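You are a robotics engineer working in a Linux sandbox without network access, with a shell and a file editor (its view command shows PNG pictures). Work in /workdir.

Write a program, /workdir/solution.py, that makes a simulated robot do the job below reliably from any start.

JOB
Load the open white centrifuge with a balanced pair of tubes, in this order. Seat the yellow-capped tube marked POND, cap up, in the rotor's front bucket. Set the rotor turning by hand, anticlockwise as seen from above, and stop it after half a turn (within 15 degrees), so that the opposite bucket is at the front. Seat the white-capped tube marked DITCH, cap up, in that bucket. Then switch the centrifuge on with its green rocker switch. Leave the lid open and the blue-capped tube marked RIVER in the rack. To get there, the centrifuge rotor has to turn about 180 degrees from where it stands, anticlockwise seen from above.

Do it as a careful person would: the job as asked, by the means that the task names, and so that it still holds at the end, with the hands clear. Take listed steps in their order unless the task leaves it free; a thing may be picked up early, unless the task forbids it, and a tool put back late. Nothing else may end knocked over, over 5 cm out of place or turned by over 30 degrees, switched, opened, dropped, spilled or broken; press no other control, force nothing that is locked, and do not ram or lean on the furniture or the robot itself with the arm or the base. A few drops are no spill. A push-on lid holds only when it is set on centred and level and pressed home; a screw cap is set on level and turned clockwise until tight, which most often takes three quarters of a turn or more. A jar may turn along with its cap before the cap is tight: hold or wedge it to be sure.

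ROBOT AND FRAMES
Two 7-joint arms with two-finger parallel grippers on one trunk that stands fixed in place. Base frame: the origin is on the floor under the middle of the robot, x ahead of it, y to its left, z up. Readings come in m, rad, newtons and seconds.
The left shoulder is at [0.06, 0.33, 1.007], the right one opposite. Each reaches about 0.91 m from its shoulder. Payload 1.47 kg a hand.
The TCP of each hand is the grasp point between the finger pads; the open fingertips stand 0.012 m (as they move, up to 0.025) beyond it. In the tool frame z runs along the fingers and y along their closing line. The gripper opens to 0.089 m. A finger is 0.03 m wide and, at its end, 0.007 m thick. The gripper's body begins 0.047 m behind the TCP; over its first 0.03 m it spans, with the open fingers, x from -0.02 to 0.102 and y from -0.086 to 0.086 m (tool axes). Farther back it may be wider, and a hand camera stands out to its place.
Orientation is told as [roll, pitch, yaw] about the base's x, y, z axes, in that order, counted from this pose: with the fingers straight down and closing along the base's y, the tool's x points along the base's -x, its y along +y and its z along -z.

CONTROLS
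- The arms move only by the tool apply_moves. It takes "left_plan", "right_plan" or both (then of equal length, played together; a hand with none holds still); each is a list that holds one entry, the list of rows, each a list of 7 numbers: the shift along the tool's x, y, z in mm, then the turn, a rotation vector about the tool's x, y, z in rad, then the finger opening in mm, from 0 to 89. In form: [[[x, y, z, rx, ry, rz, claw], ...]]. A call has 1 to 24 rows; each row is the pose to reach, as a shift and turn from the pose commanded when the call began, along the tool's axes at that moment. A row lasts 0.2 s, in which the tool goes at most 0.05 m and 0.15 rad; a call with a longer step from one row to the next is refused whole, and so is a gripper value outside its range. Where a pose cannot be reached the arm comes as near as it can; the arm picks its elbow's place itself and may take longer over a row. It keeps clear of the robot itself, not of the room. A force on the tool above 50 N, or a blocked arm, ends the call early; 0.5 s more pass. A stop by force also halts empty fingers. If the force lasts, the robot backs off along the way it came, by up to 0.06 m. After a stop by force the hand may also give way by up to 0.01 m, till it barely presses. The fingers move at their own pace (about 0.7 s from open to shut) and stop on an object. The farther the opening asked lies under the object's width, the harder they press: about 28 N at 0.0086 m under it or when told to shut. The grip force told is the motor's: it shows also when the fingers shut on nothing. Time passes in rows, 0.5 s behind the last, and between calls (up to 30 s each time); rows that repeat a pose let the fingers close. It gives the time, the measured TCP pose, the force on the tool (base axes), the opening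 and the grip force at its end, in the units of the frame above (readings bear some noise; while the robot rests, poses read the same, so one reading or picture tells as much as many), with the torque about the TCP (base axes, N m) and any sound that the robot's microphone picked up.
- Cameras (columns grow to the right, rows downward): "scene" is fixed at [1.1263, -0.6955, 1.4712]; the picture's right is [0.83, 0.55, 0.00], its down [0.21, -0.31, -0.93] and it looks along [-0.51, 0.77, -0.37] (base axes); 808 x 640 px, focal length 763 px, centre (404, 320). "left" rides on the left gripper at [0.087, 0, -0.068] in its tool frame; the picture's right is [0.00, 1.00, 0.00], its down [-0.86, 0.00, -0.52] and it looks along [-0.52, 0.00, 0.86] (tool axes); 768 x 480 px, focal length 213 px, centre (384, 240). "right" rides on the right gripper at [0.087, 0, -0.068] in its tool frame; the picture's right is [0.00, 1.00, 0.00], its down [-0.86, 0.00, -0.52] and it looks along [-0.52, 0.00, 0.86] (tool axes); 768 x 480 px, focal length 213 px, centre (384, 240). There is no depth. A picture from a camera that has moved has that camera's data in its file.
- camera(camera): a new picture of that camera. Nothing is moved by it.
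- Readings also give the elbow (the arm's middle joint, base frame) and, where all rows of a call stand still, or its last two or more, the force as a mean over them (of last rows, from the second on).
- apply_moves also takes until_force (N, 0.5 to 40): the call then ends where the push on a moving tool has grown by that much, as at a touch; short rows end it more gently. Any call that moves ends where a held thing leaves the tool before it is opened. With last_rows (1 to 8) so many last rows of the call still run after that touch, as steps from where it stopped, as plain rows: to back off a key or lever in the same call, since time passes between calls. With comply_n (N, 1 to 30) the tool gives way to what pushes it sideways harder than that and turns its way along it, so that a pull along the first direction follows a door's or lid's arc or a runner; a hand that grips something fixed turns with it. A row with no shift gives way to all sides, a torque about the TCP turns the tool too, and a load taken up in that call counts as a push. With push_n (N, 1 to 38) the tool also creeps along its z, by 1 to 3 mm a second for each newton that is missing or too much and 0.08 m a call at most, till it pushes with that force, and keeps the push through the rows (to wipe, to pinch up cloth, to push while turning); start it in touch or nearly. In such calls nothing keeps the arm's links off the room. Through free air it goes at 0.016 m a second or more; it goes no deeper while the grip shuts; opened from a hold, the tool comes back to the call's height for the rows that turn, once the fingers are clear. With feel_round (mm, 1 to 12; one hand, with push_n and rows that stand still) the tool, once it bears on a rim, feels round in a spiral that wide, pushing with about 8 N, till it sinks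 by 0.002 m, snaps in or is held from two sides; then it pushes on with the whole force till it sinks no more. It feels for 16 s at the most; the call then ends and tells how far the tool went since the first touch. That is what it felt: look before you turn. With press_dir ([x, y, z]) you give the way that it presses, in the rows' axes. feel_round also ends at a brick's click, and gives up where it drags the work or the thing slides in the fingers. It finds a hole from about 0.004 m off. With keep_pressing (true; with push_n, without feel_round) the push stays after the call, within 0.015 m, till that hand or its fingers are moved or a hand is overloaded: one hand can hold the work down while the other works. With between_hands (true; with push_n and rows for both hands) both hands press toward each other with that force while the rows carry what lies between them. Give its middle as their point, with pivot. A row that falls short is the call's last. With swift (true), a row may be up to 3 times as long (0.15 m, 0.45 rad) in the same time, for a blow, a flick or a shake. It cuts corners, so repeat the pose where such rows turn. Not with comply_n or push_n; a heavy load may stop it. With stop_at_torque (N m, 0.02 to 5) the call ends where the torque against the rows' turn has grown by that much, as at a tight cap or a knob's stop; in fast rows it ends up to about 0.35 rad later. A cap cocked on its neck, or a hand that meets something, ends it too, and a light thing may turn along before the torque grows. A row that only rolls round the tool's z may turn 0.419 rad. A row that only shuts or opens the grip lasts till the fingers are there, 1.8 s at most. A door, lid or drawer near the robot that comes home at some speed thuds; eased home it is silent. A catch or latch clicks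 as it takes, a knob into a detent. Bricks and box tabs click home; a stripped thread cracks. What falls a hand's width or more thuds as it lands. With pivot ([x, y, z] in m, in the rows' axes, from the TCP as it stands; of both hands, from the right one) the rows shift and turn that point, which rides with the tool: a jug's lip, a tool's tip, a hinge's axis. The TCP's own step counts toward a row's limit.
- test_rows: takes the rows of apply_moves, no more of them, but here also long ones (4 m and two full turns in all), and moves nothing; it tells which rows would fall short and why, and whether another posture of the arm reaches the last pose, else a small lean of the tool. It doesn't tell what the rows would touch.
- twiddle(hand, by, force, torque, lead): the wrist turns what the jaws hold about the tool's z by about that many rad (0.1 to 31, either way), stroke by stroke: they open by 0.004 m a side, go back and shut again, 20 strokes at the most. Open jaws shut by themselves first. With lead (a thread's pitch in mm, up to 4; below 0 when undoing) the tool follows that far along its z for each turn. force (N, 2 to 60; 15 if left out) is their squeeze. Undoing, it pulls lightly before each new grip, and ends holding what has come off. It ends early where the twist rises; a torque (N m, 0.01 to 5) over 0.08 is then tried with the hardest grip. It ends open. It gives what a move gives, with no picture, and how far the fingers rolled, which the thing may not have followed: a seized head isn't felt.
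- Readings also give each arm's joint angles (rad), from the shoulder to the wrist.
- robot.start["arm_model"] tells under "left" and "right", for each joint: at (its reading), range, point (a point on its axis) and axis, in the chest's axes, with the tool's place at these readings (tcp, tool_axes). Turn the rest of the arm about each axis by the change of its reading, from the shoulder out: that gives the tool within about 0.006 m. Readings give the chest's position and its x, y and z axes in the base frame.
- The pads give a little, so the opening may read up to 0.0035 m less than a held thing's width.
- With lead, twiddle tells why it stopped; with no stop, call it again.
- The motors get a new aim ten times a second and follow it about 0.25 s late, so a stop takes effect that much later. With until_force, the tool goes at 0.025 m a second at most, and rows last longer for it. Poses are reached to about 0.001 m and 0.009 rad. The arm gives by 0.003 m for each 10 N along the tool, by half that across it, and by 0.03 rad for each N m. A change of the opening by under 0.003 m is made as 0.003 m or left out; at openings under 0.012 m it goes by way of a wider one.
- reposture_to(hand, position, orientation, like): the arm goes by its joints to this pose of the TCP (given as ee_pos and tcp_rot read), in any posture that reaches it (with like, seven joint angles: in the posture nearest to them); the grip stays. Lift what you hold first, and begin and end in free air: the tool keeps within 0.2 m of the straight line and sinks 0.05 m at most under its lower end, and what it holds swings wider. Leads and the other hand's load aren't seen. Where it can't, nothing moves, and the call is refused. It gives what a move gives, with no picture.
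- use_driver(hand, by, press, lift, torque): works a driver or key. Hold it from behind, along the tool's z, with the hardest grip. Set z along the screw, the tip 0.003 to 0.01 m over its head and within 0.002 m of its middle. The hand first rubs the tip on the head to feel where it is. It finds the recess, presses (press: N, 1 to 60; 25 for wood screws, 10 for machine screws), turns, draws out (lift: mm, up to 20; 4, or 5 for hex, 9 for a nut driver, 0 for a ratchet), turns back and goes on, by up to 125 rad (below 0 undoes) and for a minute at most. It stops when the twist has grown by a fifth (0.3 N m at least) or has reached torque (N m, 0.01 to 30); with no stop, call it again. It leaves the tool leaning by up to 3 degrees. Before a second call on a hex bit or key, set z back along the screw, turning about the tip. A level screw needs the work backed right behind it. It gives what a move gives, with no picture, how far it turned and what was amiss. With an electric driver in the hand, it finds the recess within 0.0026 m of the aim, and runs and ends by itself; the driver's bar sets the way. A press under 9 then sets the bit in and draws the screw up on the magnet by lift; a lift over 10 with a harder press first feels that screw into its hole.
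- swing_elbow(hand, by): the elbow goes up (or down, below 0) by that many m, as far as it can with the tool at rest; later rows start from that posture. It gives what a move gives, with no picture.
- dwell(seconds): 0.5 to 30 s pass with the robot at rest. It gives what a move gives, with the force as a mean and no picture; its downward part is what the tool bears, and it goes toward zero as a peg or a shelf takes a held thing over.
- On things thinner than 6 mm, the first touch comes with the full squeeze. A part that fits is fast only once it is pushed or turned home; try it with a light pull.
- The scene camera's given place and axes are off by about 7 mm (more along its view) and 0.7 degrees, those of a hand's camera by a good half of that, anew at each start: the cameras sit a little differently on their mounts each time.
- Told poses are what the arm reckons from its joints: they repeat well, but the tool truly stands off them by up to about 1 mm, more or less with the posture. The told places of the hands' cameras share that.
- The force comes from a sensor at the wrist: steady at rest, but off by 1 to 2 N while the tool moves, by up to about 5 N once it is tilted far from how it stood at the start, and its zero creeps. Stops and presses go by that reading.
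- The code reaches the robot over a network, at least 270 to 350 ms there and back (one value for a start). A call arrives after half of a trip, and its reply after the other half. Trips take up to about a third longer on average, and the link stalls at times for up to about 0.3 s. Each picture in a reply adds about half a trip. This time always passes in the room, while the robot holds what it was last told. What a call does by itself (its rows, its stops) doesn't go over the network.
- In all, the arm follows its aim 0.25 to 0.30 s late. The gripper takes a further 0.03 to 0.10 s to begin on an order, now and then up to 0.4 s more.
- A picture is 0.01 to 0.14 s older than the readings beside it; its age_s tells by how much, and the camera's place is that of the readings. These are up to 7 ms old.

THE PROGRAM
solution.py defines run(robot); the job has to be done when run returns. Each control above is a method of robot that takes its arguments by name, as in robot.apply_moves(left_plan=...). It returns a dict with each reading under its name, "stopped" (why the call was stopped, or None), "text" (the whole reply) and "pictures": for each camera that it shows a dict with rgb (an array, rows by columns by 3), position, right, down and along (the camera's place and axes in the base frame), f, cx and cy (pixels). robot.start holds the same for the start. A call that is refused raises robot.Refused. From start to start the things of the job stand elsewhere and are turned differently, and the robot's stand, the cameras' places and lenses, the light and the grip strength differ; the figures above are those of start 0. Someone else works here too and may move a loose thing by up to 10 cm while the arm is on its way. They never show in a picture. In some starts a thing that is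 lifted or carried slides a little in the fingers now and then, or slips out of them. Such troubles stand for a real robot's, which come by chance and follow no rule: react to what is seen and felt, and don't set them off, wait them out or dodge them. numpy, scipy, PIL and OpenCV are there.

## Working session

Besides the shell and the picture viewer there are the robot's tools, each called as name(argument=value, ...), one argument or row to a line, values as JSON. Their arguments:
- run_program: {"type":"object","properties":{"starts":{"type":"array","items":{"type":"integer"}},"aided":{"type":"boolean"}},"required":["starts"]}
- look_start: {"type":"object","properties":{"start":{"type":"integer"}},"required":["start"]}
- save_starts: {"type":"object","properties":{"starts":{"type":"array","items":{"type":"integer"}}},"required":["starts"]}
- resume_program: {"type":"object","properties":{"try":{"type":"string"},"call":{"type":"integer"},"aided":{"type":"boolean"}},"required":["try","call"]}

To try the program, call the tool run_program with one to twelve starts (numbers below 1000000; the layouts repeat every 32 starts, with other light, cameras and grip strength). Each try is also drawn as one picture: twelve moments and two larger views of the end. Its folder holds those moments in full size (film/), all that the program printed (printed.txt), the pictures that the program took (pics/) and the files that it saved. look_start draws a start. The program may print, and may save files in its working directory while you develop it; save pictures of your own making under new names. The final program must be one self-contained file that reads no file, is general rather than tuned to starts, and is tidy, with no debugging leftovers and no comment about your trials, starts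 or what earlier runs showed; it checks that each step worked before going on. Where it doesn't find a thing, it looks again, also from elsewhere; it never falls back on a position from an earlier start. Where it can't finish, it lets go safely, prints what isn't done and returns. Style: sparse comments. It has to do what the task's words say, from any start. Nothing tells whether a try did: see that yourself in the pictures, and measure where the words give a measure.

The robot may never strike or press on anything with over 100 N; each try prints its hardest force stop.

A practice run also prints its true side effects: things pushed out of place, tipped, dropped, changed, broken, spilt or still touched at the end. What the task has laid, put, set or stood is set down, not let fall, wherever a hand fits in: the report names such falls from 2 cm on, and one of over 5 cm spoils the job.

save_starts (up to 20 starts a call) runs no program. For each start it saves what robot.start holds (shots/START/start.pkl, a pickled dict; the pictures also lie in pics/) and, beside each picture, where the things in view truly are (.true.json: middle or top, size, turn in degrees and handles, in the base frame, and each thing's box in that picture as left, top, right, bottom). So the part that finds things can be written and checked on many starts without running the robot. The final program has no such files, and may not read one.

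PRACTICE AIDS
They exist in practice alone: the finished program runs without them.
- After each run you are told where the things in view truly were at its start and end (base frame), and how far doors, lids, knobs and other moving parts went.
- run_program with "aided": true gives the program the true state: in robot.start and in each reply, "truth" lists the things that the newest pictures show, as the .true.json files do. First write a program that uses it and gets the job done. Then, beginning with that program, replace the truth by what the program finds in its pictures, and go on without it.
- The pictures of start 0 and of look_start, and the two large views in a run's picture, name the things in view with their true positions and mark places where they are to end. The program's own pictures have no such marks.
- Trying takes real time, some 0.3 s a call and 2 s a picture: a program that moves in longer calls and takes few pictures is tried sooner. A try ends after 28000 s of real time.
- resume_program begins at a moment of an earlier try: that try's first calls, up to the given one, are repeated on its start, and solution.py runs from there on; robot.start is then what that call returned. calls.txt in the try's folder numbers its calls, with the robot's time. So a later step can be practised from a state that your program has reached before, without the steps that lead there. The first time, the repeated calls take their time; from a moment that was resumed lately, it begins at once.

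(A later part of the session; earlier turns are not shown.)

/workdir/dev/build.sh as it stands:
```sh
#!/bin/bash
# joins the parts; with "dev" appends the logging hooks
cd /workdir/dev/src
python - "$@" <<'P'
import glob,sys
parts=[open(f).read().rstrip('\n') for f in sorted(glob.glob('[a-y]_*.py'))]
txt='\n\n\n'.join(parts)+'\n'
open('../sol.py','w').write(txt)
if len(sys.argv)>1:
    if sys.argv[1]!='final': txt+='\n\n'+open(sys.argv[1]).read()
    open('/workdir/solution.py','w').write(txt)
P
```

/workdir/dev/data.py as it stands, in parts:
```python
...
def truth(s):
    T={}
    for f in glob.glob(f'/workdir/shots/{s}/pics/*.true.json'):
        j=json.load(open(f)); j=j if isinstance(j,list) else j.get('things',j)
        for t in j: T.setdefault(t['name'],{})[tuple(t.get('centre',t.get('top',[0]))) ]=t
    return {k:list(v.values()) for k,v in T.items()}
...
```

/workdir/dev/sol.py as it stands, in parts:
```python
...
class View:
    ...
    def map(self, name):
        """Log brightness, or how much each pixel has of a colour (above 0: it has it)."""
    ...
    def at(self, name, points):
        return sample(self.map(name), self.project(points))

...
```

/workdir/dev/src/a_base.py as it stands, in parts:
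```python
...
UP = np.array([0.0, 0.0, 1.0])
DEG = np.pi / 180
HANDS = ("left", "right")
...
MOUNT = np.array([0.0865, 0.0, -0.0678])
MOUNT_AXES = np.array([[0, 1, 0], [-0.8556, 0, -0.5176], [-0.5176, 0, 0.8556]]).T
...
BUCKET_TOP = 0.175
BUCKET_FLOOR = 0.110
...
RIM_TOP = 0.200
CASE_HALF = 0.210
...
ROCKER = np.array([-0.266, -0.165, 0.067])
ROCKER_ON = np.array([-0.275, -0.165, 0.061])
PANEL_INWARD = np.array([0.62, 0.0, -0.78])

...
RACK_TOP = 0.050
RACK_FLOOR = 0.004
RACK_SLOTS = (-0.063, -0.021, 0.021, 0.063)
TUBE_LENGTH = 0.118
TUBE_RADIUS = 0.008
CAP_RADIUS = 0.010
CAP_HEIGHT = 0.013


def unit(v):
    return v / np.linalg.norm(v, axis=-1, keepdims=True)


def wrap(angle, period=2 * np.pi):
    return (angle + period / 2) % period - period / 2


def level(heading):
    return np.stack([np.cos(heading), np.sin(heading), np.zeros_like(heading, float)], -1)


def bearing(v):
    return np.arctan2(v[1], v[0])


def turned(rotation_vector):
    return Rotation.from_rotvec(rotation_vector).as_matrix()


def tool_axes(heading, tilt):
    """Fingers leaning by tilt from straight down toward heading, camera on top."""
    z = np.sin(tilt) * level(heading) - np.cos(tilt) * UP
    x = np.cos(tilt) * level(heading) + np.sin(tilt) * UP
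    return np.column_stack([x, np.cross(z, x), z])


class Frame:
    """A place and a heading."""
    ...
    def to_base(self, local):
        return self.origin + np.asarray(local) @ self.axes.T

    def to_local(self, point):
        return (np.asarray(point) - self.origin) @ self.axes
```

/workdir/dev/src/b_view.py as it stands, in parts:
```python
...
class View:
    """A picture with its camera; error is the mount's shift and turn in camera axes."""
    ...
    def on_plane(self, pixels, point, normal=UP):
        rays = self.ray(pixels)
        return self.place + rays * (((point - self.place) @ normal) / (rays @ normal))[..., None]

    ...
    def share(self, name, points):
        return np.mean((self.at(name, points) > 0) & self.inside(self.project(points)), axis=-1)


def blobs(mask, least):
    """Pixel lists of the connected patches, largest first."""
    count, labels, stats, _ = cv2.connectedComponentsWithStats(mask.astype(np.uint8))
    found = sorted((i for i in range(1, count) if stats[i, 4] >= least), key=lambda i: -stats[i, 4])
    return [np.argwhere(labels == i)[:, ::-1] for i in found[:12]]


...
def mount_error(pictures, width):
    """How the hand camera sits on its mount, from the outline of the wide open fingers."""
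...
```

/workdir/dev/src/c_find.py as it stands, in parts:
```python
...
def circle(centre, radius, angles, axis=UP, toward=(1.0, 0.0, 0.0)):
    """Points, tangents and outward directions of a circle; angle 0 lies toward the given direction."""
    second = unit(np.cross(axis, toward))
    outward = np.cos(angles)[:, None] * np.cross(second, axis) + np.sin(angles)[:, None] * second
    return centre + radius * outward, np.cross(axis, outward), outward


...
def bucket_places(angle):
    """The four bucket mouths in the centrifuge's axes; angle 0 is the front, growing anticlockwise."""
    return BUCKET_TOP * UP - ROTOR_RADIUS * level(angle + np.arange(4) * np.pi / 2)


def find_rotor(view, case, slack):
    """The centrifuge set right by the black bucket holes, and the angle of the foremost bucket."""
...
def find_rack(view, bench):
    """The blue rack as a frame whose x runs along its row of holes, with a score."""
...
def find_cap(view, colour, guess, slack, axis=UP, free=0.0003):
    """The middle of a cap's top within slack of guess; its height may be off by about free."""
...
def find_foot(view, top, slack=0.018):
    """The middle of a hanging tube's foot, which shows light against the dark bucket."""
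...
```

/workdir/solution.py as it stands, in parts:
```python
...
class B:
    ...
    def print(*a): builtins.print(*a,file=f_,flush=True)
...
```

View /tmp/m1.png

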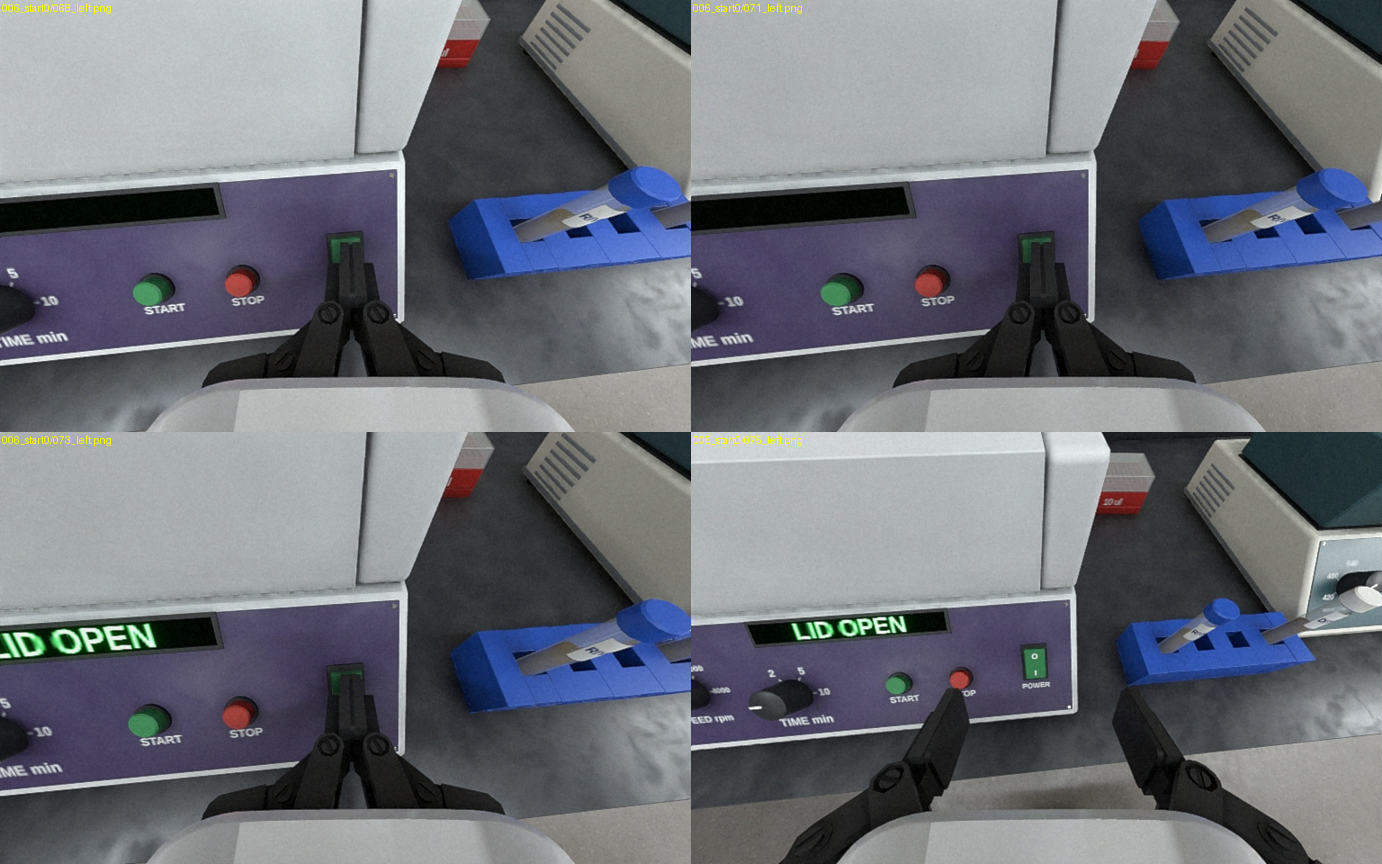

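```bash
cd /workdir/dev/src; python - <<'E'
s=open('a_base.py').read()
s=s.replace('''PANEL_INWARD''','''DISPLAY = np.array([-0.226, 0.0, 0.083])
PANEL_INWARD''')
s=s.replace('''CAP_HEIGHT = 0.013
''','''
FLAT, STEEP = 67 * DEG, 30 * DEG  # leans at which the hand's camera sees the foot of a held tube
GRASP_POINT = 0.010  # along the fingers, from the TCP
TRAVEL_HEIGHT = 0.29
REACH = 0.635  # from shoulder to wrist


class Unfinished(Exception):
    """The job cannot go on."""


class Dropped(Exception):
    """The tube has left the fingers."""
''')
open('a_base.py','w').write(s)
E
cat >> c_find.py <<'E'


def find_tubes(view, rack):
    """The caps standing in the rack, as {colour: top}."""
    disc = circle(np.zeros(3), 0.005, np.arange(8) * np.pi / 4)[0]
    slots = rack.to_base([(x, 0, RACK_FLOOR + TUBE_LENGTH) for x in RACK_SLOTS])
    tubes = {}
    for colour in ("yellow", "white"):
        for slot in sorted(slots, key=lambda s: -view.share(colour, s + disc)):
            top = find_cap(view, colour, slot, 0.008)
            if top is not None:
                tubes[colour] = top
                break
    blue = max(slots, key=lambda s: min(view.share("blue", s + disc), 0.9) + view.at("light", s + disc).mean())
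    if all(np.linalg.norm(blue - top) > 0.02 for top in tubes.values()):
        tubes["blue"] = blue
    return tubes


def find_rocker(view, case):
    """Where to press the green rocker."""
    middle, inward = case.to_base(ROCKER), case.axes @ PANEL_INWARD
    for blob in blobs(view.map("green") > 0, 40):
        local = case.to_local(view.on_plane(blob, middle, inward))
        low, high = np.percentile(local, [2, 98], axis=0)
        if np.linalg.norm((low + high) / 2 - ROCKER) < 0.015 and 0.01 < high[1] - low[1] < 0.025:
            return case.to_base((low + high) / 2 + ROCKER_ON - ROCKER)
    return None


def display_lit(view, case):
    points = [DISPLAY + (x, y, 0.8 * x) for x in np.linspace(-0.006, 0.006, 9) for y in np.linspace(-0.05, 0.05, 50)]
    points = case.to_base(points)
    return np.mean((view.at("green", points) > 0) & (view.at("light", points) > -1.0)) > 0.04
E
cat > d_hand.py <<'E'
class Rig:
    """The robot and its latest readings."""

    def __init__(self, robot):
        self.robot, self.reply = robot, robot.start

    def call(self, control, **arguments):
        self.reply = getattr(self.robot, control)(**arguments)
        return self.reply

    def together(self, poses):
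        """Move several hands at once, each straight to its pose."""
        count = min(24, max(len(hand.path([pose], 0.04)) for hand, pose in poses.items()))
        self.call("apply_moves", **{hand.name + "_plan": [hand.rows(hand.path([pose], 0.04, count)[:count])]
                                    for hand, pose in poses.items()})


class Hand:
    """One arm with its gripper and camera. A pose is (place of the TCP, tool axes)."""

    def __init__(self, rig, name):
        self.rig, self.name = rig, name
        start = rig.robot.start
        model = start["arm_model"][name]
        self.shoulder = start["chest position"] + np.array(model["point"][0]) @ np.array(start["chest axes"])
        self.side = np.sign(self.shoulder[1])
        self.roll_sense = np.sign(np.dot(model["axis"][-1], model["tool_axes"][2]))
        self.home = (self.shoulder + [0.27, -0.04 * self.side, 0.29], tool_axes(0.0, 50 * DEG))
        self.opening = 89
        self.tube = None  # top and foot of a held tube, in tool axes
        self.error, self.open_pictures = None, []
        self.view_of(start["pictures"][name])

    @property
    def place(self):
        return np.array(self.rig.reply[self.name + "_ee_pos"])

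    @property
    def axes(self):
        turn = Rotation.from_euler("xyz", self.rig.reply[self.name + "_tcp_rot"])
        return turn.as_matrix() @ np.diag([-1.0, 1.0, -1.0])

    @property
    def width(self):
        return self.rig.reply[self.name + "_grip_width"]

    def view_of(self, picture):
        if self.width > 0.088 and (len(self.open_pictures) < 4 or self.error is None):
            self.open_pictures.append(picture)
            error = mount_error(self.open_pictures, self.width)
            self.error = self.error if error is None else error
        return View(picture, np.zeros(6) if self.error is None else self.error)

    def look(self):
        return self.view_of(self.rig.robot.camera(camera=self.name)["pictures"][self.name])

    def stretch(self, pose):
        """About how far the wrist is from the shoulder in this pose."""
        place, axes = pose
        return np.linalg.norm(place - 0.247 * axes[:, 2] - 0.076 * axes[:, 0] - self.shoulder)

    def within_reach(self, pose):
        """The pose, drawn toward the shoulder as far as the arm needs."""
        place, axes = pose
        inward = -level(bearing(place - self.shoulder))
        for _ in range(30):
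            if self.stretch((place, axes)) > REACH:
                place = place + 0.005 * inward
        return place, axes

    def path(self, poses, step, least=1):
        place, axes, path = self.place, self.axes, []
        for goal, goal_axes in poses:
            turn = Rotation.from_matrix(axes.T @ goal_axes).as_rotvec()
            count = max(least, int(max(np.linalg.norm(goal - place) / step, np.linalg.norm(turn) / 0.12)) + 1)
            path += [(place + (goal - place) * k / count, axes @ turned(turn * k / count)) for k in range(1, count + 1)]
            place, axes = goal, goal_axes
        return path

    def rows(self, poses):
        place, axes = self.place, self.axes
        return [[*(1000 * (p - place) @ axes), *Rotation.from_matrix(axes.T @ a).as_rotvec(), self.opening]
                for p, a in poses]

    def play(self, rows, **options):
        """Run rows; tells whether they ran to their end."""
        reply = self.rig.call("apply_moves", **{self.name + "_plan": [rows]}, **options)
        if self.tube is not None and (self.width < 0.012 or "left the tool" in str(reply["stopped"])):
            self.tube = None
            raise Dropped
        return not reply["stopped"]

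    def miss(self, pose):
        turn = Rotation.from_matrix(self.axes.T @ pose[1]).magnitude()
        return np.linalg.norm(self.place - pose[0]) + 0.1 * turn

    def feel(self, pose, force):
        """Go slowly to a pose; tells whether something was touched on the way."""
        return not self.play(self.rows(self.path([pose], 0.008)[:24]), until_force=force)

    def move(self, *poses, opening=None, step=0.04, exact=False):
        """Go through free air along the poses."""
        self.opening = self.opening if opening is None else opening
        poses = list(poses)
        for _ in range(4):
            count = max([n for n in range(1, len(poses) + 1) if len(self.path(poses[:n], step)) <= 24], default=1)
            path = self.path(poses[:count], step)
            if not self.play(self.rows(path[:24])):
                raise Unfinished(f"the {self.name} arm was stopped: {self.rig.reply['stopped']}")
            if len(path) <= 24:
                if count == len(poses):
                    break
                del poses[:count]
        if self.miss(poses[-1]) > (0.0015 if exact else 0.008):
            self.play(self.rows(self.path(poses[-1:], 0.02)[:24]))
        if self.miss(poses[-1]) > (0.006 if exact else 0.03):
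            raise Unfinished(f"the {self.name} hand cannot reach {np.round(poses[-1][0], 2)}")

    def shift(self, offset, **options):
        self.move((self.place + offset, self.axes), **options)

    def grip(self, opening):
        self.opening = opening
        if opening > 0:
            self.tube = None
        self.play([[0, 0, 0, 0, 0, 0, opening]] * 2)

    def roll_rows(self):
        """Rows that roll the hanging hand till its camera is on the far side."""
        joint = self.rig.reply[self.name + "_joint angles"][-1]
        turns = bearing(self.axes[:, 0]) + np.array([-2, 0, 2]) * np.pi
        turn = min(turns[np.abs(turns) < 4.5], key=lambda a: abs(joint + self.roll_sense * a))
        return [[0, 0, 0, 0, 0, turn * k / 11, self.opening] for k in range(1, 12)]

    def hold(self, top, foot):
        self.tube = (np.array([top, foot]) - self.place) @ self.axes

    def held(self):
        return self.place + self.tube @ self.axes.T

    def upright(self, heading):
        """Tool axes toward heading in which the held tube hangs plumb."""
        top, foot = self.held()
        axes = turned(np.cross(unit(top - foot), UP)) @ self.axes
        heading_now = bearing(np.cross(UP, axes[:, 1]))
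        axes = turned((heading - heading_now) * UP) @ axes
        too_flat = np.arccos(-axes[2, 2]) - 71 * DEG
        return axes @ turned([0, -max(too_flat, 0), 0])

    def with_foot_at(self, point, axes):
        return point - axes @ self.tube[1], axes
E
cat > e_job.py <<'E'
def grasp_pose(top, axes, depth):
    """The pose that has a standing tube between the pads, depth under its top."""
    return top - depth * UP - GRASP_POINT * axes[:, 2], axes


class Job:
    def __init__(self, robot):
        self.rig = Rig(robot)
        self.hands = [Hand(self.rig, name) for name in HANDS]
        self.views = []
        self.case = self.rack = self.main = None
        self.front = self.first_front = 0.0

    @property
    def bench(self):
        return self.case.origin[2]

    def mouth(self):
        return self.case.to_base(bucket_places(self.front)[0])

    def rise(self, hand, **options):
        if hand.place[2] < self.bench + TRAVEL_HEIGHT - 0.01:
            hand.move(hand.within_reach(([*hand.place[:2], self.bench + TRAVEL_HEIGHT], hand.axes)), **options)

    def use(self, hand):
        """Get the other hand out of this one's way."""
        for other in self.hands:
            if other is not hand and other.miss(other.home) > 0.03:
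                self.rise(other)
                other.move(other.home, opening=89)
        return hand

    def search(self, finder, what):
        """The best find in the views at hand, or else in new ones from round about."""
        views, self.views = self.views, []
        for heading, tilt in ((0, 50), (45, 50), (-35, 50), (0, 25), (75, 35), (None, None)):
            found = max(map(finder, views), key=lambda f: f[0], default=(0, None))[1]
            if found is not None or heading is None:
                break
            for hand in self.hands:
                if self.case is not None:
                    self.rise(hand)
                hand.move((hand.home[0], tool_axes(hand.side * heading * DEG, tilt * DEG)), opening=89)
            views = [hand.look() for hand in self.hands]
        if found is None:
            raise Unfinished(f"{what} was not found")
        self.views = views
        return found

    def look_at(self, hands, target, facing, height=TRAVEL_HEIGHT):
        """A view of target from above, by the first of the hands that gets there with ease."""
        choices = []
        for hand, tilt in itertools.product(hands, np.array([55, 40, 20]) * DEG):
            heading = facing + np.clip(wrap(bearing(target - hand.shoulder) - facing), -30 * DEG, 30 * DEG)
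            axes = tool_axes(heading, tilt)
            sight = axes @ MOUNT_AXES @ [0, 0.08, 1]
            camera = target + sight * (self.bench + height + (axes @ MOUNT)[2] - target[2]) / sight[2]
            pose = (camera - axes @ MOUNT, axes)
            choices.append((max(abs(hand.stretch(pose) - 0.47), 0.15), len(choices), hand, pose))
        hand, pose = min(choices)[2:]
        self.rise(self.use(hand))
        hand.move(hand.within_reach(([*pose[0][:2], self.bench + TRAVEL_HEIGHT], pose[1])), opening=89)
        if height < TRAVEL_HEIGHT:
            hand.move(hand.within_reach(pose))
        return hand.look()

    def look_in(self, slack=0.004):
        """Look into the centrifuge and update the angle of its foremost bucket."""
        hand = self.use(self.main)
        self.rise(hand)
        for x, y, z in ((-0.135, 0, 0), (-0.16, 0.02, 0.03), (-0.18, -0.03, 0.07)):
            hand.move((self.case.to_base([x, y, TRAVEL_HEIGHT + z + slack]), tool_axes(self.case.heading, 50 * DEG)),
                      opening=89)
            view = hand.look()
            found = find_rotor(view, self.case, slack)
            if found is not None:
                self.case, self.front = found[0] if slack > 0.01 else self.case, found[1]
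                return view
        raise Unfinished("the rotor's buckets were not found")

    def bucket_of(self, view, colour):
        """The angle of the bucket in which this tube is seated, or None."""
        for quarter, mouth in enumerate(bucket_places(self.front)):
            top = self.case.to_base(mouth + (BUCKET_FLOOR + TUBE_LENGTH - BUCKET_TOP) * UP)
            filled = view.at("light", self.case.to_base(mouth)[None])[0] > -2.0 or quarter == 0
            if filled and find_cap(view, colour, top, 0.01, free=0.001) is not None:
                return self.front + quarter * np.pi / 2
        return None

    def prepare(self):
        """Turn the cameras up, find centrifuge and rack, and measure the rotor."""
        pictures = self.rig.robot.start["pictures"]
        self.rig.call("apply_moves", **{hand.name + "_plan": [hand.roll_rows()] for hand in self.hands})
        self.rig.together({hand: hand.home for hand in self.hands})
        self.views = [hand.look() for hand in self.hands]
        self.views += [View(pictures[hand.name], hand.error) for hand in self.hands if hand.error is not None]
        self.case = self.search(find_case, "the centrifuge")
        self.main = min(self.hands, key=lambda hand: np.linalg.norm(self.mouth() - hand.shoulder))
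        self.look_in(slack=0.024)
        self.first_front = self.front
        self.rack = self.search(lambda view: find_rack(view, self.bench), "the rack")

    def tubes_in_rack(self):
        """A fresh look at the rack, which may have been moved."""
        hands = sorted(self.hands, key=lambda hand: hand is not self.main)
        for _ in range(3):
            middle = self.rack.to_base([0, 0, RACK_TOP])
            view = self.look_at(hands, middle, self.across_rack(hands[0]))
            rack = find_rack(view, self.bench)[1]
            if rack is None:
                self.views = []
                rack = self.search(lambda view: find_rack(view, self.bench), "the rack")
            elif np.linalg.norm(rack.origin - self.rack.origin) < 0.03:
                self.rack = rack
                return find_tubes(view, rack)
            self.rack = rack
        raise Unfinished("the rack was not seen clearly")

    def across_rack(self, hand):
        away = bearing(self.rack.origin - hand.shoulder)
        return away + wrap(self.rack.heading + np.pi / 2 - away, np.pi)

    def clear_of_case(self, pose):
        """Whether hand and wrist keep off the centrifuge."""
        place, axes = pose
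        points = self.case.to_local(place - np.linspace(0.03, 0.3, 10)[:, None] * axes[:, 2])
        outside = np.maximum(np.abs(points[:, :2] - [-0.03, 0]) - [CASE_HALF + 0.03, CASE_HALF], 0)
        return np.all((np.linalg.norm(outside, axis=1) > 0.085) | (points[:, 2] > RIM_TOP + 0.08))

    def bucket_heading(self, hand):
        turn = wrap(bearing(self.mouth() - hand.shoulder) - self.case.heading)
        return self.case.heading + np.clip(turn, -25 * DEG, 25 * DEG)

    def plan_grasp(self, top, others):
        """Which hand takes the tube from the rack, with what axes, and whether it hands it over."""
        plans = []
        for hand, tilt, handover in itertools.product(self.hands, (FLAT, STEEP), (False, True)):
            if handover and (hand is self.main or tilt == STEEP):
                continue
            at_bucket = [hand.stretch(grasp_pose(self.mouth() + z * UP, tool_axes(self.bucket_heading(hand), tilt), 0.01))
                         for z in (0.05, 0.14)]
            for swing in np.arange(-45, 46, 5) * DEG:
                pose = grasp_pose(top, tool_axes(self.across_rack(hand) + swing, tilt), 0.05 if handover else 0.01)
                beside = np.abs((np.reshape(others, (-1, 3)) - top) @ pose[1][:, 1])
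                stretches = [hand.stretch(pose), hand.stretch((pose[0] + 0.075 * UP, pose[1]))]
                stretches += [] if handover else at_bucket
                if max(stretches) > REACH or min(stretches) < 0.2 or not self.clear_of_case(pose):
                    continue
                if tilt == FLAT and np.any(beside < 0.038):
                    continue
                cost = (10 * handover + (hand is not self.main) + (tilt == STEEP) + 2 * abs(swing)
                        + 40 * max(max(stretches) - 0.6, 0) + 30 * max(0.32 - min(stretches), 0))
                plans.append((cost, len(plans), hand, pose[1], handover))
        if not plans:
            raise Unfinished("the tube cannot be reached")
        return min(plans)[2:]

    def take(self, hand, colour, top, axes, depth, standoff):
        """Close in on a standing tube, watching its cap, and grip it; tells whether that worked."""
        hand.move((grasp_pose(top, axes, depth)[0] + standoff, axes), opening=34)
        top = find_cap(hand.look(), colour, top, 0.014)
        if top is None:
            return False
        pose = grasp_pose(top, axes, depth)
        hand.move((pose[0] + standoff, axes), exact=True)
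        seen = None if hand.feel(pose, 4) else find_cap(hand.look(), colour, top, 0.008)
        if seen is not None:
            pose = grasp_pose(seen, axes, depth)
            if np.linalg.norm(hand.place - pose[0]) > 0.0012:
                hand.feel(pose, 4)
            hand.grip(0)
            if abs(hand.width - 2 * (CAP_RADIUS if depth < 0.02 else TUBE_RADIUS)) < 0.0022:
                seen = seen - axes[:, 1] * ((seen - hand.place) @ axes[:, 1])
                hand.hold(seen, seen - TUBE_LENGTH * UP)
                return True
            hand.grip(34)
        hand.shift(standoff, step=0.01)
        return False

    def hand_over(self, giver, colour):
        """The main hand takes the upright tube by its cap from the hand that holds it low."""
        taker = self.main
        between = (giver.shoulder + taker.shoulder) / 2
        forward = bearing(giver.place - between)
        spot = between + min(0.56, np.linalg.norm((giver.place - between)[:2])) * level(forward)
        spot[2] = self.bench + TRAVEL_HEIGHT + 0.02 - TUBE_LENGTH
        giver.move(giver.within_reach(giver.with_foot_at(np.r_[giver.held()[1, :2], spot[2]], giver.axes)),
                   giver.with_foot_at(spot, giver.upright(forward - giver.side * 72 * DEG)), step=0.03)
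        axes = tool_axes(forward - taker.side * 72 * DEG, FLAT)
        back = -level(forward - taker.side * 72 * DEG)
        self.rise(taker)
        taker.move((grasp_pose(giver.held()[0], axes, 0.004)[0] + 0.1 * back, axes), opening=34)
        for _ in range(3):
            if self.take(taker, colour, giver.held()[0], axes, 0.004, 0.035 * back):
                giver.grip(40)
                giver.shift(-0.09 * level(bearing(giver.axes[:, 2])), step=0.02)
                return
            giver.grip(0)
        raise Unfinished("the handover failed")

    def fetch(self, colour):
        """Take a tube from the rack; returns the hand that then has it by the cap, or None."""
        for _ in range(4):
            tubes = self.tubes_in_rack()
            if colour not in tubes:
                continue
            top = tubes.pop(colour)
            hand, axes, handover = self.plan_grasp(top, list(tubes.values()))
            depth = 0.047 if handover else 0.010
            self.rise(self.use(hand))
            above = grasp_pose(top, axes, depth)[0]
            hand.move(hand.within_reach(([*above[:2], self.bench + TRAVEL_HEIGHT], axes)), opening=34)
            if self.take(hand, colour, top, axes, depth, (depth + 0.035) * UP):
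                hand.shift(0.07 * UP, step=0.015)
                if not handover:
                    return hand
                self.hand_over(hand, colour)
                return self.main
        return None

    def aim(self, hand, colour):
        """Measure how the held tube hangs; tells whether cap and foot were both seen."""
        view = hand.look()
        top, foot = hand.held()
        top = find_cap(view, colour, top, 0.012, unit(top - foot))
        foot = None if top is None else find_foot(view, top)
        if foot is not None:
            hand.hold(top, foot)
        rotor = find_rotor(view, self.case, 0.004)
        if rotor is not None and abs(rotor[1] - self.front) > 1 * DEG:
            self.front = rotor[1]
        return foot is not None

    def lower_in(self, hand, colour):
        """Carry the held tube over the front bucket and set it down in it."""
        heading, over_rim = self.bucket_heading(hand), self.bench + RIM_TOP + 0.025
        axes = hand.upright(heading)
        hand.move(hand.within_reach(hand.with_foot_at(np.r_[hand.held()[1, :2], over_rim], hand.axes)),
                  hand.within_reach(hand.with_foot_at(np.r_[self.mouth()[:2], over_rim], axes)),
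                  hand.with_foot_at(self.mouth() + 0.014 * UP, axes), step=0.03)
        for attempt in range(8):
            if not self.aim(hand, colour):
                aside = 0.007 * level(attempt * 2.4)
                hand.move(hand.with_foot_at(self.mouth() + 0.014 * UP + aside, axes))
                continue
            off = np.linalg.norm((hand.held()[1] - self.mouth())[:2])
            axes = hand.upright(heading)
            hand.move(hand.with_foot_at(self.mouth() + 0.010 * UP, axes), exact=True)
            if off > 0.005:
                continue
            floor = self.mouth() - (BUCKET_TOP - BUCKET_FLOOR) * UP
            touched = hand.feel(hand.with_foot_at(floor - 0.012 * UP, axes), 4)
            if abs(hand.held()[1, 2] - floor[2]) < 0.014 and (touched or attempt > 0):
                hand.grip(44)
                return
            hand.move(hand.with_foot_at(self.mouth() + 0.014 * UP, axes), step=0.012)
        raise Unfinished(f"the {colour} tube did not go into the bucket")

    def seat(self, colour):
        for _ in range(3):
            try:
                hand = self.fetch(colour)
                if hand is None:
                    raise Unfinished(f"the {colour} tube was not found")
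                self.lower_in(hand, colour)
                self.rise(hand, step=0.02)
            except Dropped:
                raise Unfinished(f"the {colour} tube slipped out")
            angle = self.bucket_of(self.look_in(), colour)
            if angle is not None and abs(angle) < 45 * DEG:
                return
        raise Unfinished(f"the {colour} tube is not in the front bucket")

    def stroke(self, start, end):
        """Lead a bucket from one angle to another between the open fingers, and stop it there."""
        hand = self.main
        turn = wrap(bearing(self.case.origin - hand.shoulder) - self.case.heading)
        heading = self.case.heading + np.clip(turn, -8 * DEG, 8 * DEG)
        axes = tool_axes(heading, 38 * DEG)
        angles = np.linspace(start, end, int(abs(end - start) / (5 * DEG)) + 2)
        poses = [(self.case.to_base(bucket_places(a)[0]) + 0.007 * UP - 0.006 * level(heading), axes) for a in angles]
        clear = 0.075 * UP - 0.035 * level(heading)
        hand.move(hand.within_reach((poses[0][0] + clear + 0.025 * UP, axes)),
                  (poses[0][0] + 0.4 * clear, axes), opening=62)
        if not hand.feel(poses[0], 6):
            hand.grip(48)
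            hand.play(hand.rows(poses[1:] + poses[-1:] * 2), until_force=25)
            hand.grip(66)
        hand.move(hand.within_reach((hand.place + clear, axes)), step=0.02)

    def half_turn(self):
        """Turn the rotor stroke by stroke till the yellow tube is at the back."""
        for _ in range(8):
            angle = self.bucket_of(self.look_in(), "yellow")
            if angle is None:
                raise Unfinished("the yellow tube is not seen in the rotor")
            left = self.first_front + np.pi - angle
            if abs(left) < 5 * DEG:
                return
            start = self.front - np.pi / 2 if left > 0 and self.front > 36 * DEG else self.front
            self.stroke(start, np.clip(start + left, -45 * DEG, 45 * DEG))
        raise Unfinished("the rotor does not turn as it should")

    def switch_on(self):
        hand, heading = self.main, self.case.heading
        axes, inward = tool_axes(heading, 55 * DEG), self.case.axes @ PANEL_INWARD
        for force in (14, 24, 34, 40, None):
            view = self.look_at([hand], self.case.to_base(ROCKER), heading, height=0.19)
            if display_lit(view, self.case):
                return
            spot = find_rocker(view, self.case)
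            if spot is None or force is None:
                continue
            touch = spot + 0.015 * axes[:, 0] - 0.025 * axes[:, 2]  # the fingertips' lower edge presses
            hand.grip(0)
            hand.move((touch - 0.07 * inward, axes), (touch - 0.015 * inward, axes), step=0.025, exact=True)
            hand.feel((touch + (0.008 + 0.0004 * force) * inward, axes), force)
            hand.move((touch - 0.07 * inward, axes), step=0.025)
        raise Unfinished("the centrifuge did not come on")

    def check(self):
        view = self.look_in()
        for colour, wanted in (("yellow", np.pi), ("white", 0.0)):
            angle = self.bucket_of(view, colour)
            if angle is None or abs(wrap(angle - self.first_front - wanted)) > 12 * DEG:
                raise Unfinished(f"the {colour} tube is not where it belongs")

    def withdraw(self):
        if self.case is not None:
            self.use(None)


def run(robot):
    job = Job(robot)
    steps = [("find centrifuge and rack", job.prepare),
             ("seat the yellow tube", lambda: job.seat("yellow")),
             ("turn the rotor by half a turn", job.half_turn),
             ("seat the white tube", lambda: job.seat("white")),
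             ("check the load", job.check),
             ("switch the centrifuge on", job.switch_on)]
    try:
        while steps:
            steps[0][1]()
            del steps[0]
        print("Done.")
    except (Unfinished, robot.Refused) as reason:
        print(f"Stopped: {reason}. Not done: {'; '.join(name for name, _ in steps)}.")
    job.withdraw()
E
cat > ../hook.py <<'E'
# ---- development logging ----
import pickle, traceback, time, sys
np.set_printoptions(precision=4, suppress=True, linewidth=200)
_f = open('log.txt', 'w')
def _log(*a): print(*a, file=_f, flush=True)
def _fmt(x):
    if isinstance(x, Frame): return 'Frame(%s %.1f)' % (np.round(x.origin, 4), x.heading / DEG)
    if isinstance(x, Hand): return x.name
    if isinstance(x, View): return 'view'
    if isinstance(x, (tuple, list)): return '(' + ', '.join(map(_fmt, x)) + ')'
    if isinstance(x, dict): return '{' + ', '.join('%s: %s' % (k, _fmt(v)) for k, v in x.items()) + '}'
    if isinstance(x, np.ndarray): return 'R(h%.0f t%.0f)' % (bearing(np.cross(UP, x[:, 1])) / DEG, np.arccos(np.clip(-x[2, 2], -1, 1)) / DEG) if x.shape == (3, 3) else str(np.round(x, 4).tolist())
    if isinstance(x, float): return '%.4f' % x
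    return str(x)
_rec = []
def _wrapf(name):
    fn = globals()[name]
    def w(*a, **k):
        t = time.process_time(); r = fn(*a, **k)
        _log('    ', name, _fmt([x for x in a if isinstance(x, str)]), '->', _fmt(r), '%.2fs' % (time.process_time() - t))
        if isinstance(a[0], View):
            _rec.append((name, _P.n, a[0].place, a[0].axes, [(x.origin, x.heading) if isinstance(x, Frame) else x for x in a[1:]], k))
        return r
    globals()[name] = w
for _n in [n for n in list(globals()) if n.startswith('find_')] + ['mount_error', 'display_lit']: _wrapf(_n)
def _wrapm(name):
    fn = getattr(Job, name)
    def w(self, *a, **k):
        _log('>', name, _fmt(a)); r = fn(self, *a, **k)
        if r is not None and not isinstance(r, View): _log('<', name, _fmt(r))
        return r
    setattr(Job, name, w)
for _n in ('prepare', 'seat', 'plan_grasp', 'take', 'hand_over', 'lower_in', 'stroke', 'bucket_of', 'switch_on', 'check', 'withdraw', 'recover', 'pick_up', 'let_go'):
    if hasattr(Job, _n): _wrapm(_n)
class _Proxy:
    def __init__(s, robot): s._r = robot; s.start = robot.start; s.Refused = robot.Refused; s.n = 0; s.truth = {}
    def __getattr__(s, name):
        fn = getattr(s._r, name)
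        def w(**k):
            s.n += 1; r = fn(**k)
            if name == 'camera':
                T = r.get('truth', []); s.truth[s.n] = T
                _log('  %d pic' % s.n, k['camera'], [(t['name'][-5:], t.get('centre'), t.get('tilt', t.get('now'))) for t in T if t['name'] in ('centrifuge tube', 'centrifuge rotor')])
            elif name == 'test_rows': _log('  %d test' % s.n, [(a, b) for a, b in r.items() if 'short' in a or 'posture' in a])
            else:
                for h in HANDS:
                    if h + '_plan' in k or k.get('hand') == h:
                        R = Rotation.from_euler('xyz', r[h + '_tcp_rot']).as_matrix() @ np.diag([-1., 1, -1])
                        _log('  %d t%.1f' % (s.n, r['t']), name[:3], h[0], r[h + '_ee_pos'], _fmt(R), 'F', r[h + '_wrist_force'], 'w', r[h + '_grip_width'], 'q', np.round(r[h + '_joint angles'], 1).tolist(),
                             ('STOP ' + r['stopped'][:90]) if r['stopped'] else '', [('SHORT', b) for a, b in r.items() if 'reach' in a] or '', r.get('heard', ''))
            return r
        return w
_run = run
def run(robot):
    global _P
    _P = _Proxy(robot)
    try: _run(_P)
    except Exception: _log(traceback.format_exc()); print('CRASH', traceback.format_exc()[-300:])
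    pickle.dump((_rec, _P.truth), open('rec.pkl', 'wb'))
E
../build.sh ../hook.py; cd /workdir; python -c "import solution"; rm -f log.txt; grep -n "PAD_X" solution.py | head
```

```text
200:    edges = [((-PAD_X, inner, -0.020), (-PAD_X, inner, 0.008), (-1, 0, 0)),
242:PAD_X, PAD_Z, BACK_X, BACK_Y, TIP_Z = 0.014, 0.011, 0.015, 0.0075, 0.012
```

run_program(
  starts=[0],
  aided=true,
)

```text
start 0: the program ran to its end; ended at 180 s after 92 calls; force stops 0; side effects: none; picture: runs/011_start0/film.png
truly, at the start (base frame, m): centrifuge tube middle [0.64, -0.138, 0.973], turned -90.0 degrees; centrifuge rotor middle [0.89, 0.22, 1.041], turned to 0.0 degrees (shut 0.0, open 180.0); centrifuge tube middle [0.64, -0.222, 0.973], turned -90.0 degrees; centrifuge power switch middle [0.626, 0.055, 0.975], turned to -7.0 degrees (shut -7.0, open 7.0); centrifuge tube middle [0.64, -0.096, 0.973], turned -90.0 degrees; tube rack middle [0.64, -0.159, 0.935], turned -90.0 degrees
truly, at the end (base frame, m): centrifuge tube middle [1.001, 0.217, 1.079], turned 88.0 degrees; centrifuge front bucket top [1.0, 0.218, 1.02], turned 89.0 degrees; centrifuge rotor middle [0.89, 0.22, 1.041], turned to 179.2 degrees (shut 0.0, open 180.0); centrifuge tube middle [0.779, 0.223, 1.079], turned -82.0 degrees; centrifuge power switch middle [0.626, 0.055, 0.975], turned to 7.0 degrees (shut -7.0, open 7.0); centrifuge time dial middle [0.612, 0.29, 0.972], turned to 0.0 degrees (shut 0.0, open 180.0); centrifuge speed dial middle [0.62, 0.38, 0.978], turned to 0.0 degrees (shut 0.0, open 180.0); centrifuge start button middle [0.618, 0.19, 0.968], slid to -0.0 (shut 0.0, open 0.004)
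truly, parts that move: centrifuge rotor turns from 0 (shut) to 180 (open) degrees: 0 at the start, -0.4 to 179.2 on the way, 179.2 at the end; centrifuge power switch turns from -7 (shut) to 7 (open) degrees: -7 at the start, -7 to 7 on the way, 7 at the end; centrifuge time dial turns from 0 (shut) to 180 (open) degrees: 0 at the start, 0 to 0 on the way, 0 at the end; centrifuge speed dial turns from 0 (shut) to 180 (open) degrees: 0 at the start, 0 to 0 on the way, 0 at the end; centrifuge start button slides from 0 (shut) to 4 (open) mm: -0 at the start, -0 to -0 on the way, -0 at the end; centrifuge stop button slides from 0 (shut) to 4 (open) mm: -0 at the start, -0 to -0 on the way, -0 at the end; centrifuge lid turns from 0 (shut) to 85 (open) degrees: 85 at the start, 85 to 85 on the way, 85 at the end; photometer wavelength dial turns from 0 (shut) to 240 (open) degrees: 0 at the start, 0 to 0 on the way, 0 at the end
Done.
```

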